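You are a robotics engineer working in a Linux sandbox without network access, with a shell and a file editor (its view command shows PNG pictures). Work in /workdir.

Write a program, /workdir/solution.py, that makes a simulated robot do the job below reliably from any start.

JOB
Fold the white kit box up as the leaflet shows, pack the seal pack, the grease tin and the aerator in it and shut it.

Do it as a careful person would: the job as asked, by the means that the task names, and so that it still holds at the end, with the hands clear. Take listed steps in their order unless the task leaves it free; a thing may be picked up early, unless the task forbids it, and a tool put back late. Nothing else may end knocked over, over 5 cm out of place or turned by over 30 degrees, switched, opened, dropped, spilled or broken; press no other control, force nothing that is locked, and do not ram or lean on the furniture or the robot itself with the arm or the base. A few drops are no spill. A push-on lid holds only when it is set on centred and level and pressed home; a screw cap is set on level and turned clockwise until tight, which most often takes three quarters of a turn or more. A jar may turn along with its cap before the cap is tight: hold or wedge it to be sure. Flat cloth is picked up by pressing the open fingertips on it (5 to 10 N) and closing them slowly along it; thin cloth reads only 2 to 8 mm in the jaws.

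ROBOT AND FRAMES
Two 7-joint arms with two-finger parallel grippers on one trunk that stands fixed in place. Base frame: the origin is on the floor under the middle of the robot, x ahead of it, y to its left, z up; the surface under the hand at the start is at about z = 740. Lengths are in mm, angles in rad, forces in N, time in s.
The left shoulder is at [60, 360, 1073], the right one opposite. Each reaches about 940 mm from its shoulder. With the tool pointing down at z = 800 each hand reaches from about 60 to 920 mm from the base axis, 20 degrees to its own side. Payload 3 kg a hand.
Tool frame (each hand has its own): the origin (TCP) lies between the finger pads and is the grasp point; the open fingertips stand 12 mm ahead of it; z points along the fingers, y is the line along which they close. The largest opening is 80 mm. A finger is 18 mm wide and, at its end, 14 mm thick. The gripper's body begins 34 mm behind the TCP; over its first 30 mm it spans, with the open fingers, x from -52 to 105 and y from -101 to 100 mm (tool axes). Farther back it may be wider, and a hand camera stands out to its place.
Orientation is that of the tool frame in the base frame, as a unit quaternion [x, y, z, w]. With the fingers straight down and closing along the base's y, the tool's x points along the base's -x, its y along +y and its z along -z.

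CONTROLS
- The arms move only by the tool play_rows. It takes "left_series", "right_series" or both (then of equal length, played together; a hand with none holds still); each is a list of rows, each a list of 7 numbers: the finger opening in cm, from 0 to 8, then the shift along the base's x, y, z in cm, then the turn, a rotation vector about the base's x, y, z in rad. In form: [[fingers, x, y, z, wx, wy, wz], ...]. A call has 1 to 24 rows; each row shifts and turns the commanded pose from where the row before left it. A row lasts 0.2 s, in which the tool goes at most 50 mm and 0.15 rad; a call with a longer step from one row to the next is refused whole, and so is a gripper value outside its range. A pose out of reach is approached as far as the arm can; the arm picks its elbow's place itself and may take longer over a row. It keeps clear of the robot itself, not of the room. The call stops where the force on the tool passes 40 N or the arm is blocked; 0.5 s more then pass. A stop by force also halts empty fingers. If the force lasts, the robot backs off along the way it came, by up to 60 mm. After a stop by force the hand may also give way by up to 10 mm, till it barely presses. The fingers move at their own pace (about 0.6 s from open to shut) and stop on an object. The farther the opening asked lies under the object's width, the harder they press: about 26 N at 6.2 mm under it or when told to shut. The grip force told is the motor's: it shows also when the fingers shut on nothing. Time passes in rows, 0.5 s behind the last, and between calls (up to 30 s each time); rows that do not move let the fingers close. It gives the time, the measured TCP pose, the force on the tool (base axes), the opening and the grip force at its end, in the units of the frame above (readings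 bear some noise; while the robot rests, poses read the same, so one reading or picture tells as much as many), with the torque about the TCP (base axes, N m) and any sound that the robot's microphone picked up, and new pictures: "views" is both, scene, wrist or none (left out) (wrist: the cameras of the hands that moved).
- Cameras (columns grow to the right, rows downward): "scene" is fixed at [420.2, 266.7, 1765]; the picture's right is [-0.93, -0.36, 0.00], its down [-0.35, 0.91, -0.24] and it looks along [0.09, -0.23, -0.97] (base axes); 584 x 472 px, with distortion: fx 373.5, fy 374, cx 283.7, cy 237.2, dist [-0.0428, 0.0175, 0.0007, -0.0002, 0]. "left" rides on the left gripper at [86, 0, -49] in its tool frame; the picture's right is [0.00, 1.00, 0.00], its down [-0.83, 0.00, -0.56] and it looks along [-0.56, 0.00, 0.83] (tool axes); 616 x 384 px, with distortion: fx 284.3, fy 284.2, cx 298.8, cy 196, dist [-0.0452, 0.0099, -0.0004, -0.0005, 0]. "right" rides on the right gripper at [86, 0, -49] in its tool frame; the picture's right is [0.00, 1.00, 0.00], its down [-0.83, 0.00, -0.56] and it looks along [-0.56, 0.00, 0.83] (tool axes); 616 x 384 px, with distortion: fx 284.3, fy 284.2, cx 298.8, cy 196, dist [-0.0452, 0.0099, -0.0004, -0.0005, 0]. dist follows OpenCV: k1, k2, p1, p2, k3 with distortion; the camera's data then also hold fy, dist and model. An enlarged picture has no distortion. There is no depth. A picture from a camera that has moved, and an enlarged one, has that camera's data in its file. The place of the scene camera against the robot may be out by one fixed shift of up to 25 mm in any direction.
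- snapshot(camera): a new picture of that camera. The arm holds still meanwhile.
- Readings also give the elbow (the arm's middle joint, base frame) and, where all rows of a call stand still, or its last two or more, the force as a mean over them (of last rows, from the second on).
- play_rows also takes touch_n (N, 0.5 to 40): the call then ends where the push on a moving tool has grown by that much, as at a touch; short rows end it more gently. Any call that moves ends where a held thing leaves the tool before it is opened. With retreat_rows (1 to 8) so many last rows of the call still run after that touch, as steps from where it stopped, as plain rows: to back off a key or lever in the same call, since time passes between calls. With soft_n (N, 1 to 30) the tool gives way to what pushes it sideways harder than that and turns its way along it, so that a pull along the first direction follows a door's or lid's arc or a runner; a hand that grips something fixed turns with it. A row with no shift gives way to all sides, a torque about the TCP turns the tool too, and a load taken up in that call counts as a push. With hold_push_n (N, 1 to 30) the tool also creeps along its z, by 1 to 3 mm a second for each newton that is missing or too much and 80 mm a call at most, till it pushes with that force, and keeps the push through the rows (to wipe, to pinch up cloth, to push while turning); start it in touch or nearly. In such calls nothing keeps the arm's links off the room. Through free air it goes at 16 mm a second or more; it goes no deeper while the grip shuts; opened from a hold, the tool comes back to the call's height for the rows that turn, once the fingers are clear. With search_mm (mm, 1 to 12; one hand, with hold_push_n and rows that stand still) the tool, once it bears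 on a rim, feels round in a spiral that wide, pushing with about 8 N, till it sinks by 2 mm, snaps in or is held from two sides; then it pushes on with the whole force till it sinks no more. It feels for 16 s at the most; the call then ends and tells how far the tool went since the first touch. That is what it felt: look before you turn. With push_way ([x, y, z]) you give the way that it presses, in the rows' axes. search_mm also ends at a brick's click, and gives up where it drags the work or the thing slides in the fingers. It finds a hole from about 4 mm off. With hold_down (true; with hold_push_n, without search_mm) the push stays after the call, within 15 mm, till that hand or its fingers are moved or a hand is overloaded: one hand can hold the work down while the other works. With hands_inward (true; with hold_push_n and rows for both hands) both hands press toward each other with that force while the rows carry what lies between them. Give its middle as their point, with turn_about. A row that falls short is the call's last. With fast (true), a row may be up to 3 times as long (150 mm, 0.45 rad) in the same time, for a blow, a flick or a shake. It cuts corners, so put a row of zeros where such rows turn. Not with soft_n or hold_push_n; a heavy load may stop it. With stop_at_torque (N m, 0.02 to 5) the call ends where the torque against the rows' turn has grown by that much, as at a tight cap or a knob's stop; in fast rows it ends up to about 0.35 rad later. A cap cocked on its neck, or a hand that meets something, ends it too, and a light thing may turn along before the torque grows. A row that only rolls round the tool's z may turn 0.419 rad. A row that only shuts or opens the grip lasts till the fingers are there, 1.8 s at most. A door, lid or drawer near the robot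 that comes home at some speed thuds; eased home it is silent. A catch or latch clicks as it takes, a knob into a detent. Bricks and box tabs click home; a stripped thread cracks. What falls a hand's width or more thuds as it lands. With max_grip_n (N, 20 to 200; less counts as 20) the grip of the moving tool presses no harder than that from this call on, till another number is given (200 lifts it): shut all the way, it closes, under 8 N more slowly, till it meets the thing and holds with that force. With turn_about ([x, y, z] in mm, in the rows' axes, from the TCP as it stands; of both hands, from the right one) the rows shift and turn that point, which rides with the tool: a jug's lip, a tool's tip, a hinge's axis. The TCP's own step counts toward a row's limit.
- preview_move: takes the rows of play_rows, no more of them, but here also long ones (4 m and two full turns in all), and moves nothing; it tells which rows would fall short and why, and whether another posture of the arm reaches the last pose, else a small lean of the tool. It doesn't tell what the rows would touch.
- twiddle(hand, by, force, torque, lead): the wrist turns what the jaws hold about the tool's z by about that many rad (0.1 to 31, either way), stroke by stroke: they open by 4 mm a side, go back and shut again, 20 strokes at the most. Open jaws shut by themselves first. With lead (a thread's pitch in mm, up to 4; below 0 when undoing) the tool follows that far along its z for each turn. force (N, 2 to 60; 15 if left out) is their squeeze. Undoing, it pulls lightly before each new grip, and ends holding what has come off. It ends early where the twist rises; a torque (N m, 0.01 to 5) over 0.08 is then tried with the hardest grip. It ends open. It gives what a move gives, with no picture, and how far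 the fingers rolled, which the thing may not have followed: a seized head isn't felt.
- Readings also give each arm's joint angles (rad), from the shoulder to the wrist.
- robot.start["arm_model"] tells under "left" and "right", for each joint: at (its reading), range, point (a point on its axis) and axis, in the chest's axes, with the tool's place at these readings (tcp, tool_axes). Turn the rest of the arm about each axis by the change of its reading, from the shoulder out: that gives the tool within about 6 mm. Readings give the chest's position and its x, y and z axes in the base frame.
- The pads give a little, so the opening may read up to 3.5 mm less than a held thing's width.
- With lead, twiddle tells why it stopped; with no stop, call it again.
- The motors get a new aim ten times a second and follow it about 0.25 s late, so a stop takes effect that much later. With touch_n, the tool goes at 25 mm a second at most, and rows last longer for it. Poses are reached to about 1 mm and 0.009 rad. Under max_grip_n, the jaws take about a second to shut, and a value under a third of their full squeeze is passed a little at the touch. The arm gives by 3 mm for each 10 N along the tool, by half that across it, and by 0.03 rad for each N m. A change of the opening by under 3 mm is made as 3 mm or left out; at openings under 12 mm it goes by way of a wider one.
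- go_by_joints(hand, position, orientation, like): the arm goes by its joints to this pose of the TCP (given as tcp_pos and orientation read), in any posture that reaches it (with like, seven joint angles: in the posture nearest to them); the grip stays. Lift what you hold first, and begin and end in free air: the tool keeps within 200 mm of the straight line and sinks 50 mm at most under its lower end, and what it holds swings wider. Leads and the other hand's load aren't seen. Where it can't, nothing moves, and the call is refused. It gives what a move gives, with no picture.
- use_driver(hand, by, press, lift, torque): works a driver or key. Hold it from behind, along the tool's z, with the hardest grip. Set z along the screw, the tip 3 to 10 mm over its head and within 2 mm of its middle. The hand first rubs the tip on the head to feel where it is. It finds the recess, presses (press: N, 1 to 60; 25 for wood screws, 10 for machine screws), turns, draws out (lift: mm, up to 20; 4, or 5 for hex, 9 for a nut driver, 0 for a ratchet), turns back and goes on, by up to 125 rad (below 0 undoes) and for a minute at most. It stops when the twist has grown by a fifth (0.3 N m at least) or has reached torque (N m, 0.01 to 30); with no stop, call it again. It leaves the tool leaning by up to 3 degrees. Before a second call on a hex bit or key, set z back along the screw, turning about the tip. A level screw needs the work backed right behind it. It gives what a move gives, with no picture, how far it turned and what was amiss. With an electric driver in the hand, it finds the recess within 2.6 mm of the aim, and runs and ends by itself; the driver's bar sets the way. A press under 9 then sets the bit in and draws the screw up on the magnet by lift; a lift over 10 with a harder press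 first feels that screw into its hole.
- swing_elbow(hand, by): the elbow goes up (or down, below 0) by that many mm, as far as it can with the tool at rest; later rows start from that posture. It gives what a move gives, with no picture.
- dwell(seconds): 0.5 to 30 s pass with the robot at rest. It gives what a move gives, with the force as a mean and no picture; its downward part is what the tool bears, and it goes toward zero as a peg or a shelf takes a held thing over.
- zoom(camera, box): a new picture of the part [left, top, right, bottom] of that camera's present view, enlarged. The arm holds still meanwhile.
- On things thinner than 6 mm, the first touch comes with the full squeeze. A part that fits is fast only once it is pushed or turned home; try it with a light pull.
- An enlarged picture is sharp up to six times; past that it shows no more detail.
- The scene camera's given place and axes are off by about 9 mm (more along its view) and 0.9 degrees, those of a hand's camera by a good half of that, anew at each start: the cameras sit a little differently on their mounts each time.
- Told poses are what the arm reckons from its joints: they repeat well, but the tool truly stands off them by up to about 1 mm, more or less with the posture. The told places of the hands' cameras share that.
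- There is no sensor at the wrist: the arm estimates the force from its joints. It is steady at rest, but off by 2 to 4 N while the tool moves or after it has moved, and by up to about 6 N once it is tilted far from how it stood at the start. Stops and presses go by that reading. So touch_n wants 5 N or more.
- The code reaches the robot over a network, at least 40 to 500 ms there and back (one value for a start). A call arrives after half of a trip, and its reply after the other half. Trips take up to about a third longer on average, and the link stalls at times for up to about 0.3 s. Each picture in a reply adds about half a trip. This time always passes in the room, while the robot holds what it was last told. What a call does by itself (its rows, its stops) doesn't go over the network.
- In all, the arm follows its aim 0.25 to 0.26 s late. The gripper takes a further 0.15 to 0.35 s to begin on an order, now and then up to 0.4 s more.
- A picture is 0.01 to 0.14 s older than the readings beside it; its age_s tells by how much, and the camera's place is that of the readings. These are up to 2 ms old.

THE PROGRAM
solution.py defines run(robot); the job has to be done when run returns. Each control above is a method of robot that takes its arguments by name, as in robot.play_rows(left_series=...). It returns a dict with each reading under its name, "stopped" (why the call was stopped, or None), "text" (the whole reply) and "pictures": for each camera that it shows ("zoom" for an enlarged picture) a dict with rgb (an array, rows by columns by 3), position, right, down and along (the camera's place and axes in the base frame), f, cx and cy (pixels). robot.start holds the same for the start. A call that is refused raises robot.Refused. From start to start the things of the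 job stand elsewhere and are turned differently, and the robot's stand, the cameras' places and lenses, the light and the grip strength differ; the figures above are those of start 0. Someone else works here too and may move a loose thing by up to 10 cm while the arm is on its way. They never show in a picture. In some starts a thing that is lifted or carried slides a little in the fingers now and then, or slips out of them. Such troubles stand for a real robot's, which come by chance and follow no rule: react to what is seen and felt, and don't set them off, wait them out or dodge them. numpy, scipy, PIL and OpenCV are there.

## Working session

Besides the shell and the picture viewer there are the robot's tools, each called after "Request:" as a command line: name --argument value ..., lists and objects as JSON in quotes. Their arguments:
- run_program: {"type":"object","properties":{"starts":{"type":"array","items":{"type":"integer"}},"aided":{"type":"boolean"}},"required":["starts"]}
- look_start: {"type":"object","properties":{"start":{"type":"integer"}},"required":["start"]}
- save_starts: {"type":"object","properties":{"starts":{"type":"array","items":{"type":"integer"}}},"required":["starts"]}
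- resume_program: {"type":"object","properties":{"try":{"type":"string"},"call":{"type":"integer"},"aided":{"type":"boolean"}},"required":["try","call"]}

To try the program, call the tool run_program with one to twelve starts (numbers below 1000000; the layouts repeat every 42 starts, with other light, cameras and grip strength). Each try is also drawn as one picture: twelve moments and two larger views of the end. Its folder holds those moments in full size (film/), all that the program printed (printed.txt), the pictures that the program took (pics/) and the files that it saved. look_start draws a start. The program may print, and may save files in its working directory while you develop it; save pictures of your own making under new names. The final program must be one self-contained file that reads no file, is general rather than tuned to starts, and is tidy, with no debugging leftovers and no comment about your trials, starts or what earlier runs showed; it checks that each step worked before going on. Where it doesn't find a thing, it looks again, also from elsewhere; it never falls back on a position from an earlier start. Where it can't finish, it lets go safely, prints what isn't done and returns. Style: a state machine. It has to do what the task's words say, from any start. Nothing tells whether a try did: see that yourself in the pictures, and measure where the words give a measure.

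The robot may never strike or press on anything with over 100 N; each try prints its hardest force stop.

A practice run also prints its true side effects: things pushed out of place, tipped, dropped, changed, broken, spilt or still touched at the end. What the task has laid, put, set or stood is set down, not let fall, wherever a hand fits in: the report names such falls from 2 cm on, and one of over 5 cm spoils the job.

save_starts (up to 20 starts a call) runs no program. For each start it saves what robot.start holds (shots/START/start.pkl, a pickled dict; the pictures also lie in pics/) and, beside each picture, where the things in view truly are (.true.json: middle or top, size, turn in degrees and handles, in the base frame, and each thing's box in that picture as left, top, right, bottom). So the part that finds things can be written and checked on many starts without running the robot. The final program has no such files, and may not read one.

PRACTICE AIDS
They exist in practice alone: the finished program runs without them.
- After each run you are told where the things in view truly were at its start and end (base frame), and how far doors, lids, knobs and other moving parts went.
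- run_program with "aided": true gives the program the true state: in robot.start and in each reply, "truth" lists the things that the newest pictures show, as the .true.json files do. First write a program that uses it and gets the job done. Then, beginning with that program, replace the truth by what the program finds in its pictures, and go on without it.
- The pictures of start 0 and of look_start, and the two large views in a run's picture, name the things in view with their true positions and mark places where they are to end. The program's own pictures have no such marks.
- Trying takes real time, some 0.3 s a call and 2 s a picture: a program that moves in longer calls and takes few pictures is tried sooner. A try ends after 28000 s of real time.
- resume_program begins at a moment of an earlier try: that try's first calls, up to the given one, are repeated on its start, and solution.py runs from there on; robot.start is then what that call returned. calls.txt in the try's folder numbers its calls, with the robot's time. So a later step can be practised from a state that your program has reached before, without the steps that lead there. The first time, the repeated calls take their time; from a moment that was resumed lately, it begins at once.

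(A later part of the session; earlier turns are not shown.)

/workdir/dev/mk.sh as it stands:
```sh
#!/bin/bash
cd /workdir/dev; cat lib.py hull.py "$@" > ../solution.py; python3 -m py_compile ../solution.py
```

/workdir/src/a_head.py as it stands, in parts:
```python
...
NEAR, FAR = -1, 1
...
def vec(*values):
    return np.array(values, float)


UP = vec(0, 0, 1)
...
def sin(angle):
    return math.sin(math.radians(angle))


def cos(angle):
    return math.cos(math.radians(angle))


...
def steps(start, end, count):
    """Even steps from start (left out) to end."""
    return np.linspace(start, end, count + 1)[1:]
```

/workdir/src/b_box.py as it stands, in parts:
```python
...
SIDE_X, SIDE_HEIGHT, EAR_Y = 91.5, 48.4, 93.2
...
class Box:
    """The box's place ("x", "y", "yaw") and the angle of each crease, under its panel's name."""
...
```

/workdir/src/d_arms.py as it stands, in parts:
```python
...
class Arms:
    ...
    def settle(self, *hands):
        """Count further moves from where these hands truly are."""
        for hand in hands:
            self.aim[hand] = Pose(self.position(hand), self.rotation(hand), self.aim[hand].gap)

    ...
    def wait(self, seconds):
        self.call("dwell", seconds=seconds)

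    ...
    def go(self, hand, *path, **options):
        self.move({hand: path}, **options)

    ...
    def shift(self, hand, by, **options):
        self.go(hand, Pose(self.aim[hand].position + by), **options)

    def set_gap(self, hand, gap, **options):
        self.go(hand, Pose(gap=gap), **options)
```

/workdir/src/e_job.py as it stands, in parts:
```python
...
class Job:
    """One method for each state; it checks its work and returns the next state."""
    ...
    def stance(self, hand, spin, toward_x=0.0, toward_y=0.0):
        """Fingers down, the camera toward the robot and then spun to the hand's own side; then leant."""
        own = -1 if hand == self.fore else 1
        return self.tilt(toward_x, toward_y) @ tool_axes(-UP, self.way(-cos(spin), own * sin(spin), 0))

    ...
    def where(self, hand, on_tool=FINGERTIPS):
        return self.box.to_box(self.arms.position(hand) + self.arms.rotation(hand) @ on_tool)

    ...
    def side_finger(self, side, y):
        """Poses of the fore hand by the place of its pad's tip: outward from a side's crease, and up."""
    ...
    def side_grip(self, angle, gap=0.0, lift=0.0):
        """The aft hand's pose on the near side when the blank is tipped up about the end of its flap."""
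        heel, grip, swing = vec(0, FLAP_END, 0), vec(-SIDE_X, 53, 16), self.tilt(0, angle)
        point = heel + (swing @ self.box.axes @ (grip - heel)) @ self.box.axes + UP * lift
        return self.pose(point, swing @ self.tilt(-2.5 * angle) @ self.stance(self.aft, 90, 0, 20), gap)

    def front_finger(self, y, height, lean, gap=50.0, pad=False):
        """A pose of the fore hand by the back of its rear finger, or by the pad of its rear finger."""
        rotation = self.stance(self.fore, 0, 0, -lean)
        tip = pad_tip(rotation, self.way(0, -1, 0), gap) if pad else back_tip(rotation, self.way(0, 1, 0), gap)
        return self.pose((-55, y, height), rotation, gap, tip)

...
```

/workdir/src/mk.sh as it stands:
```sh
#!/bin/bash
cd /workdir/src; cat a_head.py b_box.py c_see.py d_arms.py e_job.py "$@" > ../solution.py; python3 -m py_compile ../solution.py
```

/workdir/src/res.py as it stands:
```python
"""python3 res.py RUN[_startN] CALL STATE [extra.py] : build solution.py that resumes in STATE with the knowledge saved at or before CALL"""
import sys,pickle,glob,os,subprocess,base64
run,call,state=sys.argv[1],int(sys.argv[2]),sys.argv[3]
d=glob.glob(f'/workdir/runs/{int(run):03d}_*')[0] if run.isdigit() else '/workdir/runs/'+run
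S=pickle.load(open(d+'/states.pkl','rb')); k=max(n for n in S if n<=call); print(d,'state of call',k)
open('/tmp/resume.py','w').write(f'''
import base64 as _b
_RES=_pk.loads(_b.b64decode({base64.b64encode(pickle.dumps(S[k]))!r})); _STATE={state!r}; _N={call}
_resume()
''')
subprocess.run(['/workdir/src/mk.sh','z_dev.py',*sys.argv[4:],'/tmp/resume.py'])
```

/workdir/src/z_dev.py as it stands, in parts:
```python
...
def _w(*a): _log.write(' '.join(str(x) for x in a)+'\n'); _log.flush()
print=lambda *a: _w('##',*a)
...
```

View /workdir/runs/078_start31/film/05_157s.png

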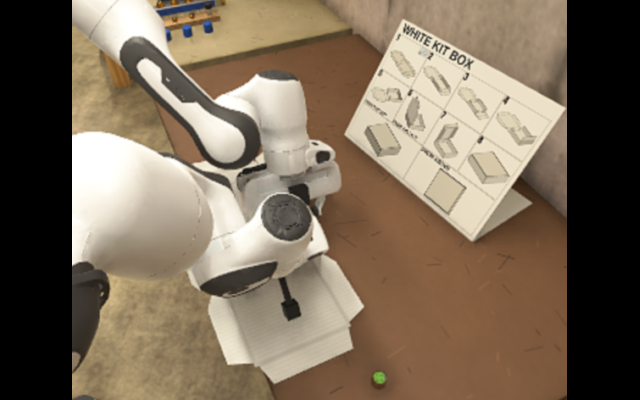

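```bash
cd /workdir/src; cat > /tmp/x1.py <<'E'
def exp(s):
    arms,hand=s.arms,s.fore
    at,now=s.side_finger(FAR,70)
    a=vec(*now()); b=vec(a[0]+12,SIDE_HEIGHT+6)
    _w('now',a,s.where(s.aft))
    for t in steps(0,1,8):
        arms.go(hand,at(*(a+(b-a)*t))); _w('now',vec(*now()))
    arms.go(hand,at(10,72),step=10)
    arms.wait(3)
Job.exp=exp
E
python3 res.py 078_start31 136 exp /tmp/x1.py
```

```text
/workdir/runs/078_start31 state of call 112
```

Request:
resume_program --try "078_start31" --call 136 --aided true

```text
start 31: the program ran to its end; ended at 183 s after 5 calls; force stops 1, the hardest at 142 N; side effects: kit box lid is still touched; kit box left back ear is still touched; picture: runs/079_start31/film.png
truly, at the start (base frame, mm): white kit box middle [724.0, 116.0, 741.0], turned 175.0 degrees; seal pack middle [753.0, 425.0, 750.0], turned 172.0 degrees; white kit box inside top [723.0, 114.0, 743.0], turned 175.0 degrees; grease tin middle [630.0, 357.0, 750.0], turned 29.0 degrees; aerator middle [703.0, -307.0, 749.0], turned 177.0 degrees; white kit box right front ear middle [619.0, 248.0, 741.0], turned to -0.0 degrees (shut 90.0, open 0.0); white kit box right lid wing middle [597.0, -113.0, 741.0], turned to 0.0 degrees (shut 90.0, open 0.0); white kit box lid middle [702.0, -120.0, 741.0], turned to 0.0 degrees (shut 90.0, open 0.0); white kit box lid flap middle [693.0, -230.0, 741.0], turned to 0.0 degrees (shut 90.0, open 0.0); white kit box right back ear middle [598.0, 6.0, 741.0], turned to 0.0 degrees (shut 90.0, open 0.0); white kit box right side middle [608.0, 126.0, 741.0], turned to 0.0 degrees (shut 90.0, open 0.0); white kit box inner wall middle [739.0, 290.0, 741.0], turned to 0.0 degrees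 (shut 90.0, open 0.0); white kit box wall top middle [737.0, 263.0, 741.0], turned to -0.0 degrees (shut 90.0, open 0.0); white kit box front wall middle [734.0, 236.0, 741.0], turned to -0.0 degrees (shut 90.0, open 0.0); white kit box back wall middle [713.0, -5.0, 741.0], turned to -0.0 degrees (shut 90.0, open 0.0); white kit box left lid wing middle [808.0, -132.0, 741.0], turned to 0.0 degrees (shut 90.0, open 0.0)
truly, at the end (base frame, mm): white kit box middle [575.0, 91.0, 742.0], turned -168.0 degrees; seal pack middle [754.0, 461.0, 750.0], turned 172.0 degrees; white kit box inside top [575.0, 89.0, 743.0], turned -168.0 degrees; grease tin middle [629.0, 437.0, 750.0], turned 29.0 degrees; aerator middle [702.0, -349.0, 749.0], turned 179.0 degrees; white kit box left back ear middle [687.0, -8.0, 765.0], turned to 3.7 degrees (shut 90.0, open 0.0); white kit box back wall middle [601.0, -27.0, 742.0], turned to -0.1 degrees (shut 90.0, open 0.0); white kit box lid middle [625.0, -140.0, 741.0], turned to 0.1 degrees (shut 90.0, open 0.0); white kit box left side middle [663.0, 110.0, 766.0], turned to 93.2 degrees (shut 90.0, open 0.0); white kit box left lid wing middle [729.0, -121.0, 742.0], turned to 1.4 degrees (shut 90.0, open 0.0); white kit box right lid wing middle [522.0, -166.0, 742.0], turned to 0.1 degrees (shut 90.0, open 0.0); white kit box right back ear middle [488.0, -51.0, 742.0], turned to 0.0 degrees (shut 90.0, open 0.0); white kit box lid flap middle [648.0, -249.0, 742.0], turned to 0.6 degrees (shut 90.0, open 0.0); white kit box right side middle [462.0, 66.0, 742.0], turned to 0.0 degrees (shut 90.0, open 0.0); white kit box left front ear middle [638.0, 230.0, 766.0], turned to -0.9 degrees (shut 90.0, open 0.0); white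 kit box front wall middle [550.0, 209.0, 742.0], turned to 0.4 degrees (shut 90.0, open 0.0)
truly, parts that move: white kit box right front ear turns from 90 (shut) to 0 (open) degrees: -0 at the start, -0 to -0 on the way, 0 at the end; white kit box right lid wing turns from 90 (shut) to 0 (open) degrees: 0 at the start, 0 to 0.1 on the way, 0.1 at the end; white kit box lid turns from 90 (shut) to 0 (open) degrees: 0 at the start, 0 to 4.7 on the way, 0.1 at the end; white kit box lid flap turns from 90 (shut) to 0 (open) degrees: 0 at the start, 0 to 0.6 on the way, 0.6 at the end; white kit box right back ear turns from 90 (shut) to 0 (open) degrees: 0 at the start, 0 to 0 on the way, 0 at the end; white kit box right side turns from 90 (shut) to 0 (open) degrees: 0 at the start, 0 to 0 on the way, 0 at the end; white kit box inner wall turns from 90 (shut) to 0 (open) degrees: 0 at the start, 0 to 0 on the way, 0 at the end; white kit box wall top turns from 90 (shut) to 0 (open) degrees: -0 at the start, -0 to -0 on the way, 0 at the end
```

```bash
cd /workdir; cut -c1-250 runs/079_start31/log.txt; cat runs/079_start31/calls.txt | tail -8; tail -5 runs/079_start31/printed.txt
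```

```text
now [-27.6  23.8] [  0.4 159.7   4.8]
137  F[9 1 2]g80.0 A[-5 1 31]g80.0  box@618,85,742/-179/0 pack@754,461,750/172/0 tin@629,437,750/29/0 aerator@702,-349,749/179/0 lbe=-12 ls=141 lfe=-11  
now [-27.6  24.6]
138  F[6 1 0]g80.0 A[-5 -0 30]g80.0  lbe=-9 ls=138 lfe=-8  
now [-27.3  26.9]
139  F[4 1 -1]g80.0 A[-5 -0 30]g80.0  lbe=-1 ls=134 lfe=-1  
now [-26.9  30.5]
140  F[3 3 0]g79.8 A[-5 -0 30]g80.0  ls=129  
now [-25.1  34.2]
141  F[2 1 1]g79.5 A[1 1 5]g80.0  box@575,91,742/-168/0 lbe=4 ls=93 STOP stopped in row 1 (right hand): the force on the tool passed its limit at 142 N (the readings are from after the stop); the commanded pose is now the m 
## exp: stopped in row 1 (right hand): the force on the tool passed its limit at 142 N (the readings are from after the stop); the commanded pose is now the measured one
## The box is folded, packed and shut.
134 165.2 s play_rows
135 170.0 s play_rows
136 178.6 s dwell
137 179.3 s play_rows
138 180.1 s play_rows
139 180.9 s play_rows
140 181.7 s play_rows
141 182.6 s play_rows
```

```bash
cd /workdir/src; cat > /tmp/x1.py <<'E'
def exp(s):
    arms,hand=s.arms,s.fore
    at,now=s.side_finger(FAR,70)
    a=vec(*now()); b=vec(a[0]+12,SIDE_HEIGHT+6)
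    arms.go(hand,at(*(a+(b-a)*3/8))); _w('now',vec(*now()))
    arms.shift(s.aft,UP*12,step=4)
    arms.wait(1)
    for t in steps(3/8,1,5):
        arms.go(hand,at(*(a+(b-a)*t))); _w('now',vec(*now()))
    arms.go(hand,at(10,72),step=10)
    arms.wait(3)
Job.exp=exp
E
python3 res.py 078_start31 136 exp /tmp/x1.py
```

```text
/workdir/runs/078_start31 state of call 112
```

Request:
resume_program --try "078_start31" --call 136 --aided true

```text
start 31: the program ran to its end; ended at 193 s after 12 calls; force stops 0; side effects: none; picture: runs/080_start31/film.png
truly, at the start (base frame, mm): white kit box middle [724.0, 116.0, 741.0], turned 175.0 degrees; seal pack middle [753.0, 425.0, 750.0], turned 172.0 degrees; white kit box inside top [723.0, 114.0, 743.0], turned 175.0 degrees; grease tin middle [630.0, 357.0, 750.0], turned 29.0 degrees; aerator middle [703.0, -307.0, 749.0], turned 177.0 degrees; white kit box right front ear middle [619.0, 248.0, 741.0], turned to -0.0 degrees (shut 90.0, open 0.0); white kit box right lid wing middle [597.0, -113.0, 741.0], turned to 0.0 degrees (shut 90.0, open 0.0); white kit box lid middle [702.0, -120.0, 741.0], turned to 0.0 degrees (shut 90.0, open 0.0); white kit box lid flap middle [693.0, -230.0, 741.0], turned to 0.0 degrees (shut 90.0, open 0.0); white kit box right back ear middle [598.0, 6.0, 741.0], turned to 0.0 degrees (shut 90.0, open 0.0); white kit box right side middle [608.0, 126.0, 741.0], turned to 0.0 degrees (shut 90.0, open 0.0); white kit box inner wall middle [739.0, 290.0, 741.0], turned to 0.0 degrees (shut 90.0, open 0.0); white kit box wall top middle [737.0, 263.0, 741.0], turned to -0.0 degrees (shut 90.0, open 0.0); white kit box front wall middle [734.0, 236.0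, 741.0], turned to -0.0 degrees (shut 90.0, open 0.0); white kit box back wall middle [713.0, -5.0, 741.0], turned to -0.0 degrees (shut 90.0, open 0.0); white kit box left lid wing middle [808.0, -132.0, 741.0], turned to 0.0 degrees (shut 90.0, open 0.0)
truly, at the end (base frame, mm): white kit box middle [590.0, 86.0, 742.0], turned 179.0 degrees; seal pack middle [754.0, 461.0, 750.0], turned 172.0 degrees; white kit box inside top [590.0, 84.0, 743.0], turned 179.0 degrees; grease tin middle [629.0, 437.0, 750.0], turned 29.0 degrees; aerator middle [702.0, -349.0, 749.0], turned 179.0 degrees; white kit box back wall middle [589.0, -35.0, 741.0], turned to -0.0 degrees (shut 90.0, open 0.0); white kit box left side middle [684.0, 85.0, 766.0], turned to 83.7 degrees (shut 90.0, open 0.0); white kit box left back ear middle [683.0, -35.0, 765.0], turned to -1.0 degrees (shut 90.0, open 0.0); white kit box lid middle [587.0, -150.0, 741.0], turned to 0.0 degrees (shut 90.0, open 0.0); white kit box left lid wing middle [693.0, -155.0, 742.0], turned to 0.1 degrees (shut 90.0, open 0.0); white kit box right back ear middle [473.0, -33.0, 742.0], turned to 0.0 degrees (shut 90.0, open 0.0); white kit box right lid wing middle [482.0, -153.0, 742.0], turned to 0.0 degrees (shut 90.0, open 0.0); white kit box left front ear middle [685.0, 207.0, 765.0], turned to -0.9 degrees (shut 90.0, open 0.0); white kit box lid flap middle [586.0, -261.0, 742.0], turned to 0.0 degrees (shut 90.0, open 0.0); white kit box front wall middle [591.0, 207.0, 742.0], turned to -0.0 degrees (shut 90.0, open 0.0); white kit box wall top middle [591.0, 234.0, 741.0], turned to 0.0 degrees (shut 90.0, open 0.0)
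truly, parts that move: white kit box right front ear turns from 90 (shut) to 0 (open) degrees: -0 at the start, -0 to -0 on the way, -0 at the end; white kit box right lid wing turns from 90 (shut) to 0 (open) degrees: 0 at the start, 0 to 0 on the way, 0 at the end; white kit box lid turns from 90 (shut) to 0 (open) degrees: 0 at the start, 0 to 0.1 on the way, 0 at the end; white kit box lid flap turns from 90 (shut) to 0 (open) degrees: 0 at the start, 0 to 0 on the way, 0 at the end; white kit box right back ear turns from 90 (shut) to 0 (open) degrees: 0 at the start, 0 to 0 on the way, 0 at the end; white kit box right side turns from 90 (shut) to 0 (open) degrees: 0 at the start, 0 to 0 on the way, 0 at the end; white kit box inner wall turns from 90 (shut) to 0 (open) degrees: 0 at the start, 0 to 0 on the way, 0 at the end; white kit box wall top turns from 90 (shut) to 0 (open) degrees: -0 at the start, -0 to -0 on the way, 0 at the end
```

```bash
cd /workdir; cut -c1-250 runs/080_start31/log.txt
```

```text
137  F[5 1 -0]g80.0 A[-5 0 30]g80.0  box@618,85,742/-179/0 pack@754,461,750/172/0 tin@629,437,750/29/0 aerator@702,-349,749/179/0 ls=134  
now [-26.5  30.2]
138  F[4 1 2]g79.5 A[1 -0 4]g79.8   
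139  F[4 3 1]g79.8 A[1 -1 -1]g80.0  box@611,85,741/-180/0 ls=124  
140  F[3 2 -0]g79.5 A[0 -1 -1]g80.0  box@590,86,742/179/0 ls=88  
141  F[2 3 0]g79.5 A[0 -1 -1]g80.0  ls=84  
142  F[1 3 0]g79.5 A[1 -1 -1]g80.0   
now [-21.5  39.3]
143  F[1 3 0]g79.5 A[1 -1 -1]g80.0   
now [-20.  43.]
144  F[1 2 1]g79.5 A[0 -1 -1]g80.0   
now [-18.5  46.5]
145  F[-0 3 1]g79.5 A[1 -1 -1]g80.0   
now [-16.4  50.4]
146  F[-1 3 -0]g79.5 A[0 -1 -1]g80.0   
now [-15.3  54. ]
147  F[1 3 -0]g79.5 A[1 -1 -1]g80.0   
148  F[1 3 -0]g79.5 A[0 -1 -1]g80.0   
## The box is folded, packed and shut.
```

```bash
cd /workdir/src; cat > /tmp/x1.py <<'E'
def exp(s):
    arms,hand=s.arms,s.fore
    at,now=s.side_finger(FAR,70)
    short=SIDE_HEIGHT-13.8
    for a in (135,120,105,90):
        arms.go(hand,at(short * cos(a) - 0.6 * sin(a), 1.4 + short * sin(a) + 0.6 * cos(a)),step=4); _w('now',vec(*now()))
    arms.go(hand,at(14,36),at(14,72),step=10)
    arms.wait(3)
Job.exp=exp
E
python3 res.py 078_start31 136 exp /tmp/x1.py; cd ..;  for s in 12 17; do python3 - <<E
import re
L=open('runs/078_start$s/log.txt').read().split('\n')
for i,l in enumerate(L):
    if 'STOP' in l and 'break_crease' in l: print('\n'.join(re.sub(' +',' ',x)[:200] for x in L[i-4:i+1])); print()
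E
done
```

```text
/workdir/runs/078_start31 state of call 112
127 press_with<sides:762 F[0 -1 -1]g79.6 A[2 -2 26]g80.0 
128 press_with<sides:762 F[-0 -1 -1]g79.6 A[6 -2 28]g80.0 
129 break_crease<sides:964 F[1 0 2]g79.6 A[5 -1 29]g80.0 
130 break_crease<sides:967 F[-1 -1 6]g79.6 A[4 -2 28]g80.0 
131 break_crease<sides:970 F[1 0 -0]g79.6 A[0 -0 2]g80.0 STOP stopped in row 3 (left hand): the force on the tool passed its limit at 40 N (the readings are from after the stop); the commanded pose is

149 press_with<sides:762 F[0 -0 1]g79.6 A[3 -2 26]g80.0 
150 press_with<sides:762 F[0 -0 1]g79.6 A[4 -1 28]g80.0 
151 break_crease<sides:964 F[-0 -1 1]g79.6 A[4 -2 28]g80.0 
152 break_crease<sides:967 F[-2 -4 7]g80.0 A[4 -1 28]g80.0 
153 break_crease<sides:970 F[1 -0 1]g79.6 A[1 2 1]g80.0 STOP stopped in row 3 (left hand): the force on the tool passed its limit at 44 N (the readings are from after the stop); the commanded pose is 

137 press_with<sides:762 F[-0 -0 -1]g79.6 A[2 -1 25]g79.6 
138 press_with<sides:762 F[-0 -0 -0]g79.6 A[5 -3 26]g79.6 
139 break_crease<sides:964 F[-2 -1 -1]g79.6 A[5 -3 26]g79.6 
140 break_crease<sides:967 F[-3 -3 8]g79.9 A[6 -3 26]g79.6 
141 break_crease<sides:970 F[-3 -2 -1]g79.6 A[-0 1 1]g79.6 STOP stopped in row 3 (right hand): the force on the tool passed its limit at 40 N (the readings are from after the stop); the commanded pose

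159 press_with<sides:762 F[-2 -1 -1]g79.6 A[2 1 26]g79.9 
160 press_with<sides:762 F[-2 -1 -1]g79.6 A[4 -1 25]g79.9 
161 break_crease<sides:964 F[-2 -3 -1]g79.6 A[6 -1 25]g79.6 
162 break_crease<sides:967 F[-2 -3 9]g79.6 A[5 -0 26]g79.6 
163 break_crease<sides:970 F[-2 -1 1]g79.6 A[1 -1 1]g79.6 STOP stopped in row 3 (right hand): the force on the tool passed its limit at 40 N (the readings are from after the stop); the commanded pose 
```

Request:
resume_program --try "078_start31" --call 136 --aided true

```text
start 31: the program ran to its end; ended at 190 s after 7 calls; force stops 0; side effects: kit box lid is still touched; picture: runs/081_start31/film.png
truly, at the start (base frame, mm): white kit box middle [724.0, 116.0, 741.0], turned 175.0 degrees; seal pack middle [753.0, 425.0, 750.0], turned 172.0 degrees; white kit box inside top [723.0, 114.0, 743.0], turned 175.0 degrees; grease tin middle [630.0, 357.0, 750.0], turned 29.0 degrees; aerator middle [703.0, -307.0, 749.0], turned 177.0 degrees; white kit box right front ear middle [619.0, 248.0, 741.0], turned to -0.0 degrees (shut 90.0, open 0.0); white kit box right lid wing middle [597.0, -113.0, 741.0], turned to 0.0 degrees (shut 90.0, open 0.0); white kit box lid middle [702.0, -120.0, 741.0], turned to 0.0 degrees (shut 90.0, open 0.0); white kit box lid flap middle [693.0, -230.0, 741.0], turned to 0.0 degrees (shut 90.0, open 0.0); white kit box right back ear middle [598.0, 6.0, 741.0], turned to 0.0 degrees (shut 90.0, open 0.0); white kit box right side middle [608.0, 126.0, 741.0], turned to 0.0 degrees (shut 90.0, open 0.0); white kit box inner wall middle [739.0, 290.0, 741.0], turned to 0.0 degrees (shut 90.0, open 0.0); white kit box wall top middle [737.0, 263.0, 741.0],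 turned to -0.0 degrees (shut 90.0, open 0.0); white kit box front wall middle [734.0, 236.0, 741.0], turned to -0.0 degrees (shut 90.0, open 0.0); white kit box back wall middle [713.0, -5.0, 741.0], turned to -0.0 degrees (shut 90.0, open 0.0); white kit box left lid wing middle [808.0, -132.0, 741.0], turned to 0.0 degrees (shut 90.0, open 0.0)
truly, at the end (base frame, mm): white kit box middle [618.0, 85.0, 742.0], turned -179.0 degrees; seal pack middle [754.0, 461.0, 750.0], turned 172.0 degrees; white kit box inside top [618.0, 83.0, 743.0], turned -179.0 degrees; grease tin middle [629.0, 437.0, 750.0], turned 29.0 degrees; aerator middle [702.0, -349.0, 749.0], turned 179.0 degrees; white kit box back wall middle [619.0, -36.0, 742.0], turned to -0.6 degrees (shut 90.0, open 0.0); white kit box left side middle [712.0, 86.0, 766.0], turned to 83.7 degrees (shut 90.0, open 0.0); white kit box lid middle [621.0, -152.0, 741.0], turned to 0.5 degrees (shut 90.0, open 0.0); white kit box left back ear middle [714.0, -34.0, 766.0], turned to -1.1 degrees (shut 90.0, open 0.0); white kit box right back ear middle [504.0, -37.0, 742.0], turned to 0.0 degrees (shut 90.0, open 0.0); white kit box left lid wing middle [727.0, -154.0, 742.0], turned to 0.1 degrees (shut 90.0, open 0.0); white kit box right lid wing middle [515.0, -156.0, 741.0], turned to 0.0 degrees (shut 90.0, open 0.0); white kit box left front ear middle [711.0, 208.0, 765.0], turned to -1.1 degrees (shut 90.0, open 0.0); white kit box lid flap middle [622.0, -263.0, 742.0], turned to 0.0 degrees (shut 90.0, open 0.0); white kit box front wall middle [617.0, 205.0, 742.0], turned to 0.1 degrees (shut 90.0, open 0.0); white kit box right side middle [502.0, 83.0, 742.0], turned to 0.0 degrees (shut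 90.0, open 0.0)
truly, parts that move: white kit box right front ear turns from 90 (shut) to 0 (open) degrees: -0 at the start, -0 to -0 on the way, -0 at the end; white kit box right lid wing turns from 90 (shut) to 0 (open) degrees: 0 at the start, 0 to 0 on the way, 0 at the end; white kit box lid turns from 90 (shut) to 0 (open) degrees: 0 at the start, 0 to 0.5 on the way, 0.5 at the end; white kit box lid flap turns from 90 (shut) to 0 (open) degrees: 0 at the start, 0 to 0 on the way, 0 at the end; white kit box right back ear turns from 90 (shut) to 0 (open) degrees: 0 at the start, 0 to 0 on the way, 0 at the end; white kit box right side turns from 90 (shut) to 0 (open) degrees: 0 at the start, 0 to 0 on the way, 0 at the end; white kit box inner wall turns from 90 (shut) to 0 (open) degrees: 0 at the start, 0 to 0 on the way, 0 at the end; white kit box wall top turns from 90 (shut) to 0 (open) degrees: -0 at the start, -0 to -0 on the way, -0 at the end
```

```bash
cd /workdir; cut -c1-250 runs/081_start31/log.txt
```

```text
137  F[6 1 6]g80.0 A[-5 0 30]g80.0  box@618,85,742/-179/0 pack@754,461,750/172/0 tin@629,437,750/29/0 aerator@702,-349,749/179/0 lbe=-12 ls=141 lfe=-12  
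now [-27.   24.1]
138  F[3 2 1]g79.8 A[-5 0 30]g80.0  lbe=-1 ls=132 lfe=-1  
now [-21.7  27. ]
139  F[2 3 2]g79.8 A[-5 0 30]g80.0  ls=117  
now [-13.5  29.2]
140  F[1 2 1]g79.8 A[-5 -0 29]g80.0  ls=100  
141  F[1 3 -0]g79.5 A[-5 0 29]g80.0  ls=92  
now [-0.3 36. ]
142  F[2 2 1]g79.5 A[-5 -0 30]g80.0  ls=84  
143  F[2 1 1]g79.5 A[-5 -0 30]g80.0   
## The box is folded, packed and shut.
```

```bash
cd /workdir; python3 - <<'E'
import re
for s,n in ((17,40),(31,62)):
    L=open(f'runs/078_start{s}/log.txt').read().split('\n')
    i=[k for k,l in enumerate(L) if l.startswith('>> front_wall')][0]
    print('\n'.join(re.sub(' +',' ',x).replace('<front_wall','').replace('g80.0','')[:170] for x in L[i:i+n])); print()
E
```

```text
>> front_wall at 251 clock 490.5
252 park:747 F[-1 -0 -1]g79.9 A[-0 1 -1]g79.6 
= LOCATE x=556.5 y=-82.7 yaw=359.0 side+=82.5 side-=83.5 top=70.0 inner=108.0 sup 365 0.74 err [0.5 1.7] 0.0
255 front_wall:1042 F[-1 -1 -2]g79.9 A[1 1 -1]g39.4 
257 front_wall:1044 F[0 -1 -0]g50.0 A[-0 1 -2]g39.4 
258 front_wall:1046 F[-0 -1 -1]g50.0 A[-0 -0 -0]g39.4 
259 grip_card:752 F[-0 -1 -1]g50.0 A[-0 -0 -0]g3.1 ls=90 
260 front_wall:1055 F[-0 -1 -1]g50.0 A[0 0 2]g3.1 
261 front_wall:1056 F[-2 -1 0]g50.0 A[-1 -1 5]g3.1 
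262 pinch<lock_inner_wall:1127 F[-2 -1 -1]g28.9 A[-0 -2 4]g3.1 
263 pinch<lock_inner_wall:1128 F[-2 -1 -1]g28.9 A[-1 -0 6]g3.1 
264 pinch<lock_inner_wall:1127 F[-1 -1 -1]g25.2 A[-0 -0 6]g3.1 
265 pinch<lock_inner_wall:1128 F[-1 -0 -1]g25.2 A[-1 -0 6]g3.1 
266 pinch<lock_inner_wall:1127 F[-1 -1 -1]g22.1 A[-0 -0 6]g3.1 
267 pinch<lock_inner_wall:1128 F[-1 -1 -1]g22.1 A[-1 1 5]g3.1 
268 pinch<lock_inner_wall:1127 F[-1 -0 -1]g18.0 A[-0 0 6]g3.1 
269 pinch<lock_inner_wall:1128 F[-1 -0 -1]g18.0 A[-1 0 6]g3.1 
270 pinch<lock_inner_wall:1127 F[-0 -0 -2]g13.9 A[0 1 4]g3.1 lfe=82 
271 pinch<lock_inner_wall:1128 F[-1 -0 -1]g13.9 A[-0 0 4]g3.1 
272 pinch<lock_inner_wall:1127 F[-0 2 -1]g3.4 A[-0 0 4]g3.1 lfe=88 
273 pinch<lock_inner_wall:1128 F[-0 1 -1]g3.4 A[0 0 4]g3.1 
## front_wall: the front wall is not between the fingers
274 let_go:1492 F[-1 -1 -1]g3.1 A[0 1 -0]g24.8 lfe=90 
275 draw_back<let_go:1195 F[-0 -1 -1]g3.1 A[-0 1 -2]g24.8 
276 let_go:1492 F[-1 -1 -1]g25.2 A[-0 1 -2]g24.8 lfe=80 ls=84 
277 draw_back<let_go:1195 F[-1 -2 -1]g25.2 A[1 0 -2]g24.8 
278 let_go:1496 F[-1 -1 -1]g25.2 A[-0 0 -2]g24.8 
279 let_go:1496 F[-1 -1 -1]g25.2 A[0 1 -2]g24.8 
280 let_go:1497 F[-1 -0 -2]g79.9 A[-0 2 -1]g79.6 
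>> front_wall at 280 clock 541.6
281 park:747 F[-1 -1 -1]g79.9 A[-0 -0 -1]g79.6 
282 park:749 F[-2 0 -1]g79.9 A[0 0 -0]g79.6 
283 park:749 F[-2 0 -1]g79.9 A[0 1 -1]g79.6 
= LOCATE x=557.3 y=-84.8 yaw=359.1 side+=82.7 side-=83.6 top=70.0 inner=108.0 sup 360 0.73 err [0.7 1.8] -0.1
286 front_wall:1042 F[-2 0 -1]g79.9 A[-1 -0 -1]g39.8 
288 front_wall:1044 F[1 1 1]g49.6 A[-1 -0 -0]g39.8 
289 front_wall:1046 F[0 1 1]g49.6 A[2 1 -0]g39.8 
290 grip_card:752 F[0 1 1]g49.6 A[1 2 -1]g3.1 ls=90 
291 front_wall:1055 F[1 1 1]g49.6 A[0 2 4]g3.1 
292 front_wall:1056 F[-1 -1 0]g49.6 A[-2 1 8]g3.1 

>> front_wall at 222 clock 354.4
223 park:747 F[-0 2 2] A[1 1 -0] 
224 park:749 F[-0 2 2] A[0 -0 -1] 
= LOCATE x=574.0 y=90.5 yaw=189.3 side+=83.6 side-=83.9 sup 335 0.78 err [0.9 0.6] 0.7
227 front_wall:1042 F[-1 3 2] A[2 -0 -1]g40.0 
229 front_wall:1044 F[0 3 1]g49.9 A[0 -0 0]g40.0 
230 front_wall:1046 F[-0 2 1]g49.9 A[1 -0 1]g40.0 
231 grip_card:752 F[-0 3 1]g49.9 A[1 0 1]g2.9 rs=90 
232 raise_front_wall:1079 F[-1 3 3]g49.9 A[1 -0 -2]g2.9 box@576,90,758/-170/4 rs=80 bw=1 
233 raise_front_wall:1081 F[-0 2 2]g49.9 A[1 -0 -0]g2.9 
234 raise_front_wall:1082 F[1 -4 2]g49.6 A[-1 3 -0]g2.9 
235 raise_front_wall:1085 F[1 -3 1]g49.6 A[-0 3 0]g2.9 box@575,88,742/-171/0 rs=90 fw=10 wt=6 iw=6 
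236 raise_front_wall:1088 F[1 -3 1]g49.6 A[-1 2 5]g2.9 
237 raise_front_wall:1089 F[1 -0 3]g49.9 A[2 1 4]g2.9 rfe=89 rs=92 fw=84 lfe=88 ls=80 
238 roll_inner_wall:1117 F[0 -3 2]g49.3 A[1 3 3]g2.9 fw=91 wt=13 iw=10 lfe=92 
239 roll_inner_wall:1117 F[-1 -4 3]g49.3 A[1 5 3]g2.9 rfe=98 wt=40 iw=12 lfe=96 
240 roll_inner_wall:1117 F[-0 -5 8]g49.3 A[-1 6 2]g2.9 rfe=102 wt=65 iw=19 lfe=98 ls=85 
241 roll_inner_wall:1117 F[-1 1 6]g49.9 A[1 2 1]g2.9 rfe=90 wt=68 iw=50 lfe=94 ls=87 
242 roll_inner_wall:1117 F[0 -2 7]g29.3 A[1 1 -1]g2.9 fw=88 wt=78 iw=71 lfe=89 
243 pinch<lock_inner_wall:1127 F[-1 6 2]g28.7 A[2 -4 1]g2.9 box@574,91,743/-171/2 iw=79 ls=88 
244 pinch<lock_inner_wall:1128 F[-1 6 2]g28.7 A[2 -4 2]g2.9 
245 pinch<lock_inner_wall:1127 F[-1 7 2]g24.9 A[1 -5 2]g2.9 wt=76 iw=86 
246 pinch<lock_inner_wall:1128 F[-1 7 2]g24.9 A[1 -5 2]g2.9 
247 pinch<lock_inner_wall:1127 F[-1 7 1]g21.5 A[1 -4 2]g2.9 iw=90 
248 pinch<lock_inner_wall:1128 F[-1 7 1]g21.5 A[1 -4 2]g2.9 
249 pinch<lock_inner_wall:1127 F[-0 5 1]g18.3 A[-0 -1 0]g2.9 wt=74 iw=95 STOP stopped in row 1 (left hand): the held thing left the tool; the commanded pose is now the me
250 pinch<lock_inner_wall:1127 F[1 6 1]g18.3 A[-1 -1 1]g2.9 
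251 pinch<lock_inner_wall:1127 F[-0 8 1]g18.0 A[1 -4 0]g2.9 
252 pinch<lock_inner_wall:1128 F[-0 8 1]g18.0 A[0 -4 0]g2.9 
253 pinch<lock_inner_wall:1127 F[-0 9 -0]g15.1 A[1 -5 1]g2.9 wt=73 iw=99 
254 pinch<lock_inner_wall:1128 F[-0 9 0]g15.1 A[1 -5 1]g2.9 
255 pinch<lock_inner_wall:1127 F[-0 7 0]g9.3 A[-1 -5 2]g2.9 fw=90 wt=70 iw=110 
256 pinch<lock_inner_wall:1128 F[-0 7 0]g9.3 A[-1 -5 2]g2.9 
257 pinch<lock_inner_wall:1127 F[0 6 0]g9.3 A[-2 -4 3]g2.9 
258 pinch<lock_inner_wall:1128 F[-2 6 4]g9.3 A[-2 -4 3]g2.9 
259 pinch<lock_inner_wall:1127 F[-1 7 4]g9.9 A[-1 -3 1]g2.9 
260 pinch<lock_inner_wall:1128 F[-2 6 5]g9.9 A[-2 -4 3]g2.9 
261 pinch<lock_inner_wall:1127 F[-0 8 2]g10.7 A[-2 -4 3]g2.9 
262 pinch<lock_inner_wall:1128 F[-1 7 4]g10.7 A[-0 -5 0]g2.9 
263 lock_inner_wall<<genexpr>:1138 F[-1 4 2]g30.7 A[-1 -3 1]g2.9 fw=88 wt=66 iw=98 
264 lock_inner_wall<<genexpr>:1139 F[-7 -1 25]g30.4 A[1 -1 -1]g2.9 wt=75 iw=92 
265 lock_inner_wall<<genexpr>:1140 F[-6 -1 25]g30.4 A[1 -1 -2]g2.9 
266 lock_inner_wall<<genexpr>:1142 F[-1 5 -1]g30.7 A[1 -3 2]g2.9 wt=69 iw=96 
267 pinch<lock_inner_wall:1127 F[-1 3 2]g27.8 A[1 -2 1]g2.9 wt=66 
268 pinch<lock_inner_wall:1128 F[-1 4 1]g28.1 A[-0 -3 2]g2.9 
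269 pinch<lock_inner_wall:1127 F[-1 5 1]g25.2 A[0 -3 0]g2.9 iw=100 
270 pinch<lock_inner_wall:1128 F[-1 5 1]g25.2 A[-0 -3 0]g2.9 
271 pinch<lock_inner_wall:1127 F[-1 5 -1]g21.8 A[1 -3 2]g2.9 iw=103 
272 pinch<lock_inner_wall:1128 F[-1 5 -1]g21.8 A[0 -3 2]g2.9 
273 pinch<lock_inner_wall:1127 F[-1 6 -1]g18.0 A[1 -5 2]g2.9 iw=108 
274 pinch<lock_inner_wall:1128 F[-1 6 -1]g18.0 A[1 -5 2]g2.9 
275 pinch<lock_inner_wall:1127 F[0 6 -1]g14.5 A[0 -4 2]g2.9 
276 pinch<lock_inner_wall:1128 F[-0 6 -1]g14.5 A[0 -4 2]g2.9 
277 pinch<lock_inner_wall:1127 F[1 7 -0]g9.0 A[-0 -5 1]g2.9 fw=90 iw=113 
278 pinch<lock_inner_wall:1128 F[1 7 -0]g9.0 A[-0 -5 1]g2.9 
279 pinch<lock_inner_wall:1127 F[0 7 -0]g9.0 A[1 -5 1]g2.9 
280 pinch<lock_inner_wall:1128 F[-0 7 -0]g9.0 A[1 -5 1]g2.9 
281 pinch<lock_inner_wall:1127 F[0 7 1]g9.3 A[1 -5 1]g2.9 wt=70 iw=110 
282 pinch<lock_inner_wall:1128 F[-1 7 1]g9.3 A[2 -5 1]g2.9 
283 pinch<lock_inner_wall:1127 F[-2 6 2]g10.4 A[1 -5 1]g2.9 wt=72 iw=108 
284 pinch<lock_inner_wall:1128 F[-1 8 1]g10.4 A[1 -6 2]g2.9 
285 lock_inner_wall<<genexpr>:1138 F[-1 4 1]g29.9 A[1 -2 0]g2.9 fw=89 wt=65 iw=100 
```

```bash
cd /workdir; python3 - <<'E'
import re
for s in (12,22,25,27):
    L=open(f'runs/078_start{s}/log.txt').read().split('\n')
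    i=[k for k,l in enumerate(L) if l.startswith('>> front_wall')][0]; j=[k for k,l in enumerate(L) if l.startswith('>> back_wall')][0]
    M=[x for x in L[i:j] if ('lock_inner' in x or 'LOCATE' in x)]
    print('\n'.join(re.sub(' +',' ',x).replace('<lock_inner_wall','').replace('lock_inner_wall<<genexpr>','').replace('g80.0','')[:140] for x in M[:1]+M[-14:])); print()
E
```

```text
= LOCATE x=542.0 y=83.1 yaw=179.3 side+=83.1 side-=82.9 sup 347 0.85 err [0. 1.1] -0.3
267 pinch:1127 F[-0 5 3]g15.6 A[1 -5 0]g2.8 iw=98 wt=74 ls=88 
268 pinch:1128 F[-0 5 3]g15.6 A[1 -5 1]g2.8 
269 pinch:1127 F[-1 3 3]g9.2 A[1 -4 2]g2.8 iw=108 wt=72 
270 pinch:1128 F[-0 3 4]g9.2 A[1 -3 2]g2.8 
271 pinch:1127 F[-2 2 10]g9.2 A[2 -4 1]g2.8 
272 pinch:1128 F[-2 2 9]g9.2 A[1 -4 1]g2.8 
273 pinch:1127 F[-2 1 10]g9.6 A[3 -4 1]g2.8 iw=104 wt=76 fw=90 
274 pinch:1128 F[-2 1 9]g9.6 A[3 -4 0]g2.8 
275 pinch:1127 F[-2 2 11]g10.6 A[3 -5 -0]g2.8 iw=101 wt=80 !heard: click, click
276 pinch:1128 F[-2 3 10]g10.6 A[3 -4 1]g2.8 
277 :1138 F[0 1 1]g30.4 A[-0 -1 1]g2.8 
278 :1139 F[-7 -1 25]g30.4 A[1 -3 2]g2.8 iw=89 wt=90 
279 :1140 F[-7 -0 25]g30.4 A[2 -3 1]g2.8 
280 :1142 F[1 1 2]g30.4 A[1 -2 -1]g2.8 

= LOCATE x=620.6 y=-84.2 yaw=0.8 side+=83.5 side-=84.6 sup 331 0.76 err [0.4 1.2] 0.2
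202 pinch:1127 F[-1 5 4]g14.9 A[2 -2 3]g2.7 wt=73 iw=98 
203 pinch:1128 F[-0 6 4]g15.1 A[2 -4 4]g2.7 
204 pinch:1127 F[-2 3 7]g9.2 A[2 -2 3]g2.7 wt=71 iw=110 
205 pinch:1128 F[-3 3 5]g9.2 A[1 -2 4]g2.7 
206 pinch:1127 F[-3 4 8]g9.2 A[1 -1 3]g2.7 
207 pinch:1128 F[-1 4 6]g9.2 A[1 -1 4]g2.7 
208 pinch:1127 F[-2 4 9]g9.5 A[0 -2 5]g2.7 fw=90 wt=74 iw=107 
209 pinch:1128 F[-2 5 9]g9.5 A[2 -2 4]g2.7 
210 pinch:1127 F[-2 3 8]g10.3 A[3 -3 2]g2.7 wt=79 iw=102 
211 pinch:1128 F[-2 3 9]g10.3 A[2 -1 3]g2.7 
212 :1138 F[-1 0 0]g29.7 A[2 -2 5]g2.7 
213 :1139 F[-10 0 25]g29.7 A[3 -1 3]g2.7 wt=89 iw=90 !heard: click, click
214 :1140 F[-10 1 25]g29.7 A[2 -2 4]g2.7 
215 :1142 F[-1 2 -1]g29.7 A[2 -0 4]g2.7 

= LOCATE x=558.3 y=84.7 yaw=178.8 side+=82.9 side-=83.9 sup 385 0.89 err [-0.3 0.7] 0.2
200 pinch:1127 F[-3 7 1]g16.2 A[0 -3 3]g2.8 iw=94 wt=75 
201 pinch:1128 F[-3 7 2]g16.2 A[-0 -4 5]g2.8 
202 pinch:1127 F[-1 6 0]g9.2 A[-1 -2 4]g2.8 iw=109 wt=71 
203 pinch:1128 F[-1 6 1]g9.2 A[-2 -3 4]g2.8 
204 pinch:1127 F[-4 5 5]g9.2 A[-0 -3 3]g2.8 
205 pinch:1128 F[-2 6 4]g9.2 A[-1 -3 5]g2.8 
206 pinch:1127 F[-3 3 7]g9.5 A[-2 -2 5]g2.8 iw=106 wt=75 
207 pinch:1128 F[-4 3 8]g9.5 A[-0 -2 2]g2.8 
208 pinch:1127 F[-7 3 9]g10.4 A[-0 -2 2]g2.8 iw=101 wt=80 !heard: click, click
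209 pinch:1128 F[-4 4 6]g10.6 A[0 -2 1]g2.8 
210 :1138 F[-2 2 -0]g30.2 A[-2 -1 6]g2.8 
211 :1139 F[-8 -2 23]g30.2 A[1 0 3]g2.8 iw=90 wt=89 
212 :1140 F[-9 -2 24]g30.2 A[-0 -0 5]g2.8 
213 :1142 F[-4 2 -2]g30.2 A[-3 3 8]g2.8 

= LOCATE x=592.5 y=83.5 yaw=181.5 side+=82.0 side-=83.5 sup 324 0.73 err [0.5 0.5] 0.5
176 pinch:1127 F[-1 2 1]g16.0 A[-0 -2 6]g2.8 iw=96 wt=74 
177 pinch:1128 F[-1 1 1]g16.0 A[-0 -2 6]g2.8 
178 pinch:1127 F[1 0 1]g9.2 A[-1 -1 8]g2.8 iw=108 wt=72 
179 pinch:1128 F[1 1 1]g9.2 A[-1 -0 7]g2.8 
180 pinch:1127 F[-1 0 6]g9.4 A[0 -0 6]g2.8 
181 pinch:1128 F[-0 1 5]g9.4 A[-1 -0 7]g2.8 
182 pinch:1127 F[-2 0 7]g9.8 A[1 -1 6]g2.8 iw=104 wt=76 fw=90 
183 pinch:1128 F[-2 1 6]g9.8 A[-1 -0 8]g2.8 
184 pinch:1127 F[-2 1 8]g10.8 A[1 -1 6]g2.8 iw=101 wt=80 !heard: click, click
185 pinch:1128 F[-3 2 8]g10.8 A[-0 -1 7]g2.8 
186 :1138 F[-1 1 0]g29.8 A[-0 -1 8]g2.8 
187 :1139 F[-7 1 20]g29.8 A[2 -1 5]g2.8 iw=90 wt=89 
188 :1140 F[-7 1 20]g29.8 A[1 -1 5]g2.8 
189 :1142 F[-0 1 -1]g29.8 A[-1 -1 8]g2.8 
```

```bash
cd /workdir/src; cat > /tmp/x1.py <<'E'
def exp(s):
    arms,hand=s.arms,s.fore
    s.box=Box(dict(x=574.0,y=90.5,yaw=189.3))
    arms.aim[s.aft]=s.side_grip(0,0,-3); arms.aim[hand]=arms.aim[hand]._replace(gap=2.0)
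    def pinch(gap, lean, height):
        width = max(gap, 9.5 + 35 * sin(lean))
        pose = s.front_finger(-98.5 + width - 35 * sin(lean), height, -lean, width, pad=True)
        arms.go(hand, pose._replace(gap=gap), step=3)
        arms.wait(0.5)
    arms.settle(s.aft)
    arms.set_gap(s.aft,14)
    for stage in ((2, 0, 14.5), (2, 4, 13), (2, 8, 12)):
        pinch(*stage)
    arms.set_gap(hand, 30)
    arms.go(hand, *[s.pose((-55, -93.5, height), s.stance(hand, 0)) for height in (12, -6)], step=3)
    arms.wait(1); _w(s.where(hand))
    arms.go(hand, s.pose((-55, -93.5, 14), s.stance(hand, 0)), step=10)
Job.exp=exp
E
python3 res.py 078_start31 256 exp /tmp/x1.py; cat ../dev/off.py; grep -n -A3 ">> front_wall" ../runs/078_start31/log.txt | grep -E "LOCATE|>>" | cut -c1-200
```

```text
/workdir/runs/078_start31 state of call 222
import sys,json,glob,numpy as np,cv2,os,pickle
exec(compile(''.join(open('/workdir/src/'+f).read() for f in('a_head.py','b_box.py','c_see.py','d_arms.py','e_job.py')),'sol','exec'))
np.set_printoptions(precision=1,suppress=True,linewidth=200)
def pic(f):
    j=json.load(open(f[:-4]+'.json')); j['rgb']=cv2.imread(f)[...,::-1]; return j
def pics(run): return [f for f in sorted(glob.glob(glob.glob(f'/workdir/runs/{run}*')[0]+'/pics/*.png')) if '/000_' not in f]
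def view(f,m): return View('left' if 'left' in os.path.basename(f) else 'right',pic(f),m)
def state(run,n=None):
    S=pickle.load(open(glob.glob(f'/workdir/runs/{run}*')[0]+'/states.pkl','rb')); ks=sorted(S)
    return S[ks[1] if n is None else max(k for k in ks if k<=n)]
def draw(v,box):
    im=np.clip(v.rgb,0,255).astype(np.uint8)[...,::-1].copy()
    for o in box.outlines():
        al=np.linspace(o,np.roll(o,-1,0),4,endpoint=False,axis=1).reshape(-1,3); cv2.polylines(im,[np.int32(np.clip(v.project(al)[0],-3000,3000)*16)],True,(255,120,0),1,cv2.LINE_AA,4)
    for p in v.edges(box,2.5).pixels: cv2.circle(im,tuple(np.int32(np.round(p))),1,(0,0,255),-1)
    return im
215:>> front_wall at 222 clock 354.4
218-= LOCATE x=574.0 y=90.5 yaw=189.3 side+=83.6 side-=83.9 sup 335 0.78 err [0.9 0.6] 0.7
311:>> front_wall at 318 clock 478.6
400:>> front_wall at 407 clock 597.7
403-= LOCATE x=573.1 y=87.4 yaw=189.6 side+=83.4 side-=84.1 front=51.0 top=56.0 inner=60.0 sup 305 0.67 err [0.8 0.6] 0.4
```

Request:
resume_program --try "078_start31" --call 256 --aided true

```text
start 31: the program ran to its end; ended at 416 s after 12 calls; force stops 1, the hardest at 138 N; side effects: kit box front is still touched; kit box inner is still touched; picture: runs/082_start31/film.png
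truly, at the start (base frame, mm): white kit box middle [724.0, 116.0, 741.0], turned 175.0 degrees; seal pack middle [753.0, 425.0, 750.0], turned 172.0 degrees; white kit box inside top [723.0, 114.0, 743.0], turned 175.0 degrees; grease tin middle [630.0, 357.0, 750.0], turned 29.0 degrees; aerator middle [703.0, -307.0, 749.0], turned 177.0 degrees; white kit box right front ear middle [619.0, 248.0, 741.0], turned to -0.0 degrees (shut 90.0, open 0.0); white kit box right lid wing middle [597.0, -113.0, 741.0], turned to 0.0 degrees (shut 90.0, open 0.0); white kit box lid middle [702.0, -120.0, 741.0], turned to 0.0 degrees (shut 90.0, open 0.0); white kit box lid flap middle [693.0, -230.0, 741.0], turned to 0.0 degrees (shut 90.0, open 0.0); white kit box right back ear middle [598.0, 6.0, 741.0], turned to 0.0 degrees (shut 90.0, open 0.0); white kit box right side middle [608.0, 126.0, 741.0], turned to 0.0 degrees (shut 90.0, open 0.0); white kit box inner wall middle [739.0, 290.0, 741.0], turned to 0.0 degrees (shut 90.0, open 0.0); white kit box wall top middle [737.0, 263.0, 741.0], turned to -0.0 degrees (shut 90.0, open 0.0); white kit box front wall middle [734.0, 236.0, 741.0], turned to -0.0 degrees (shut 90.0, open 0.0); white kit box back wall middle [713.0, -5.0, 741.0], turned to -0.0 degrees (shut 90.0, open 0.0); white kit box left lid wing middle [808.0, -132.0, 741.0], turned to 0.0 degrees (shut 90.0, open 0.0)
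truly, at the end (base frame, mm): white kit box middle [574.0, 104.0, 745.0], turned -169.0 degrees; seal pack middle [754.0, 461.0, 750.0], turned 172.0 degrees; grease tin middle [629.0, 437.0, 750.0], turned 29.0 degrees; aerator middle [702.0, -349.0, 749.0], turned 179.0 degrees; white kit box right back ear middle [528.0, -5.0, 767.0], turned to 79.8 degrees (shut 90.0, open 0.0); white kit box inner wall middle [559.0, 183.0, 777.0], turned to 89.6 degrees (shut 90.0, open 0.0); white kit box wall top middle [556.0, 196.0, 797.0], turned to 65.1 degrees (shut 90.0, open 0.0); white kit box right side middle [483.0, 86.0, 769.0], turned to 87.8 degrees (shut 90.0, open 0.0); white kit box back wall middle [597.0, -15.0, 742.0], turned to 0.8 degrees (shut 90.0, open 0.0); white kit box left back ear middle [657.0, 19.0, 767.0], turned to 79.3 degrees (shut 90.0, open 0.0); white kit box left side middle [665.0, 121.0, 769.0], turned to 87.8 degrees (shut 90.0, open 0.0); white kit box right lid wing middle [515.0, -151.0, 742.0], turned to 0.6 degrees (shut 90.0, open 0.0); white kit box lid middle [618.0, -128.0, 742.0], turned to 0.8 degrees (shut 90.0, open 0.0); white kit box left lid wing middle [723.0, -111.0, 742.0], turned to 1.3 degrees (shut 90.0, open 0.0); white kit box lid flap middle [639.0, -237.0, 742.0], turned to 0.5 degrees (shut 90.0, open 0.0)
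truly, parts that move: white kit box right front ear turns from 90 (shut) to 0 (open) degrees: -0 at the start, -10 to 134.5 on the way, 89.4 at the end; white kit box right lid wing turns from 90 (shut) to 0 (open) degrees: 0 at the start, 0 to 0.6 on the way, 0.6 at the end; white kit box lid turns from 90 (shut) to 0 (open) degrees: 0 at the start, 0 to 5 on the way, 0.8 at the end; white kit box lid flap turns from 90 (shut) to 0 (open) degrees: 0 at the start, 0 to 0.5 on the way, 0.5 at the end; white kit box right back ear turns from 90 (shut) to 0 (open) degrees: 0 at the start, -10.3 to 135.5 on the way, 79.8 at the end; white kit box right side turns from 90 (shut) to 0 (open) degrees: 0 at the start, -0.3 to 140.8 on the way, 87.8 at the end; white kit box inner wall turns from 90 (shut) to 0 (open) degrees: 0 at the start, 0 to 109.7 on the way, 89.6 at the end; white kit box wall top turns from 90 (shut) to 0 (open) degrees: -0 at the start, -0 to 78.5 on the way, 65.1 at the end
```

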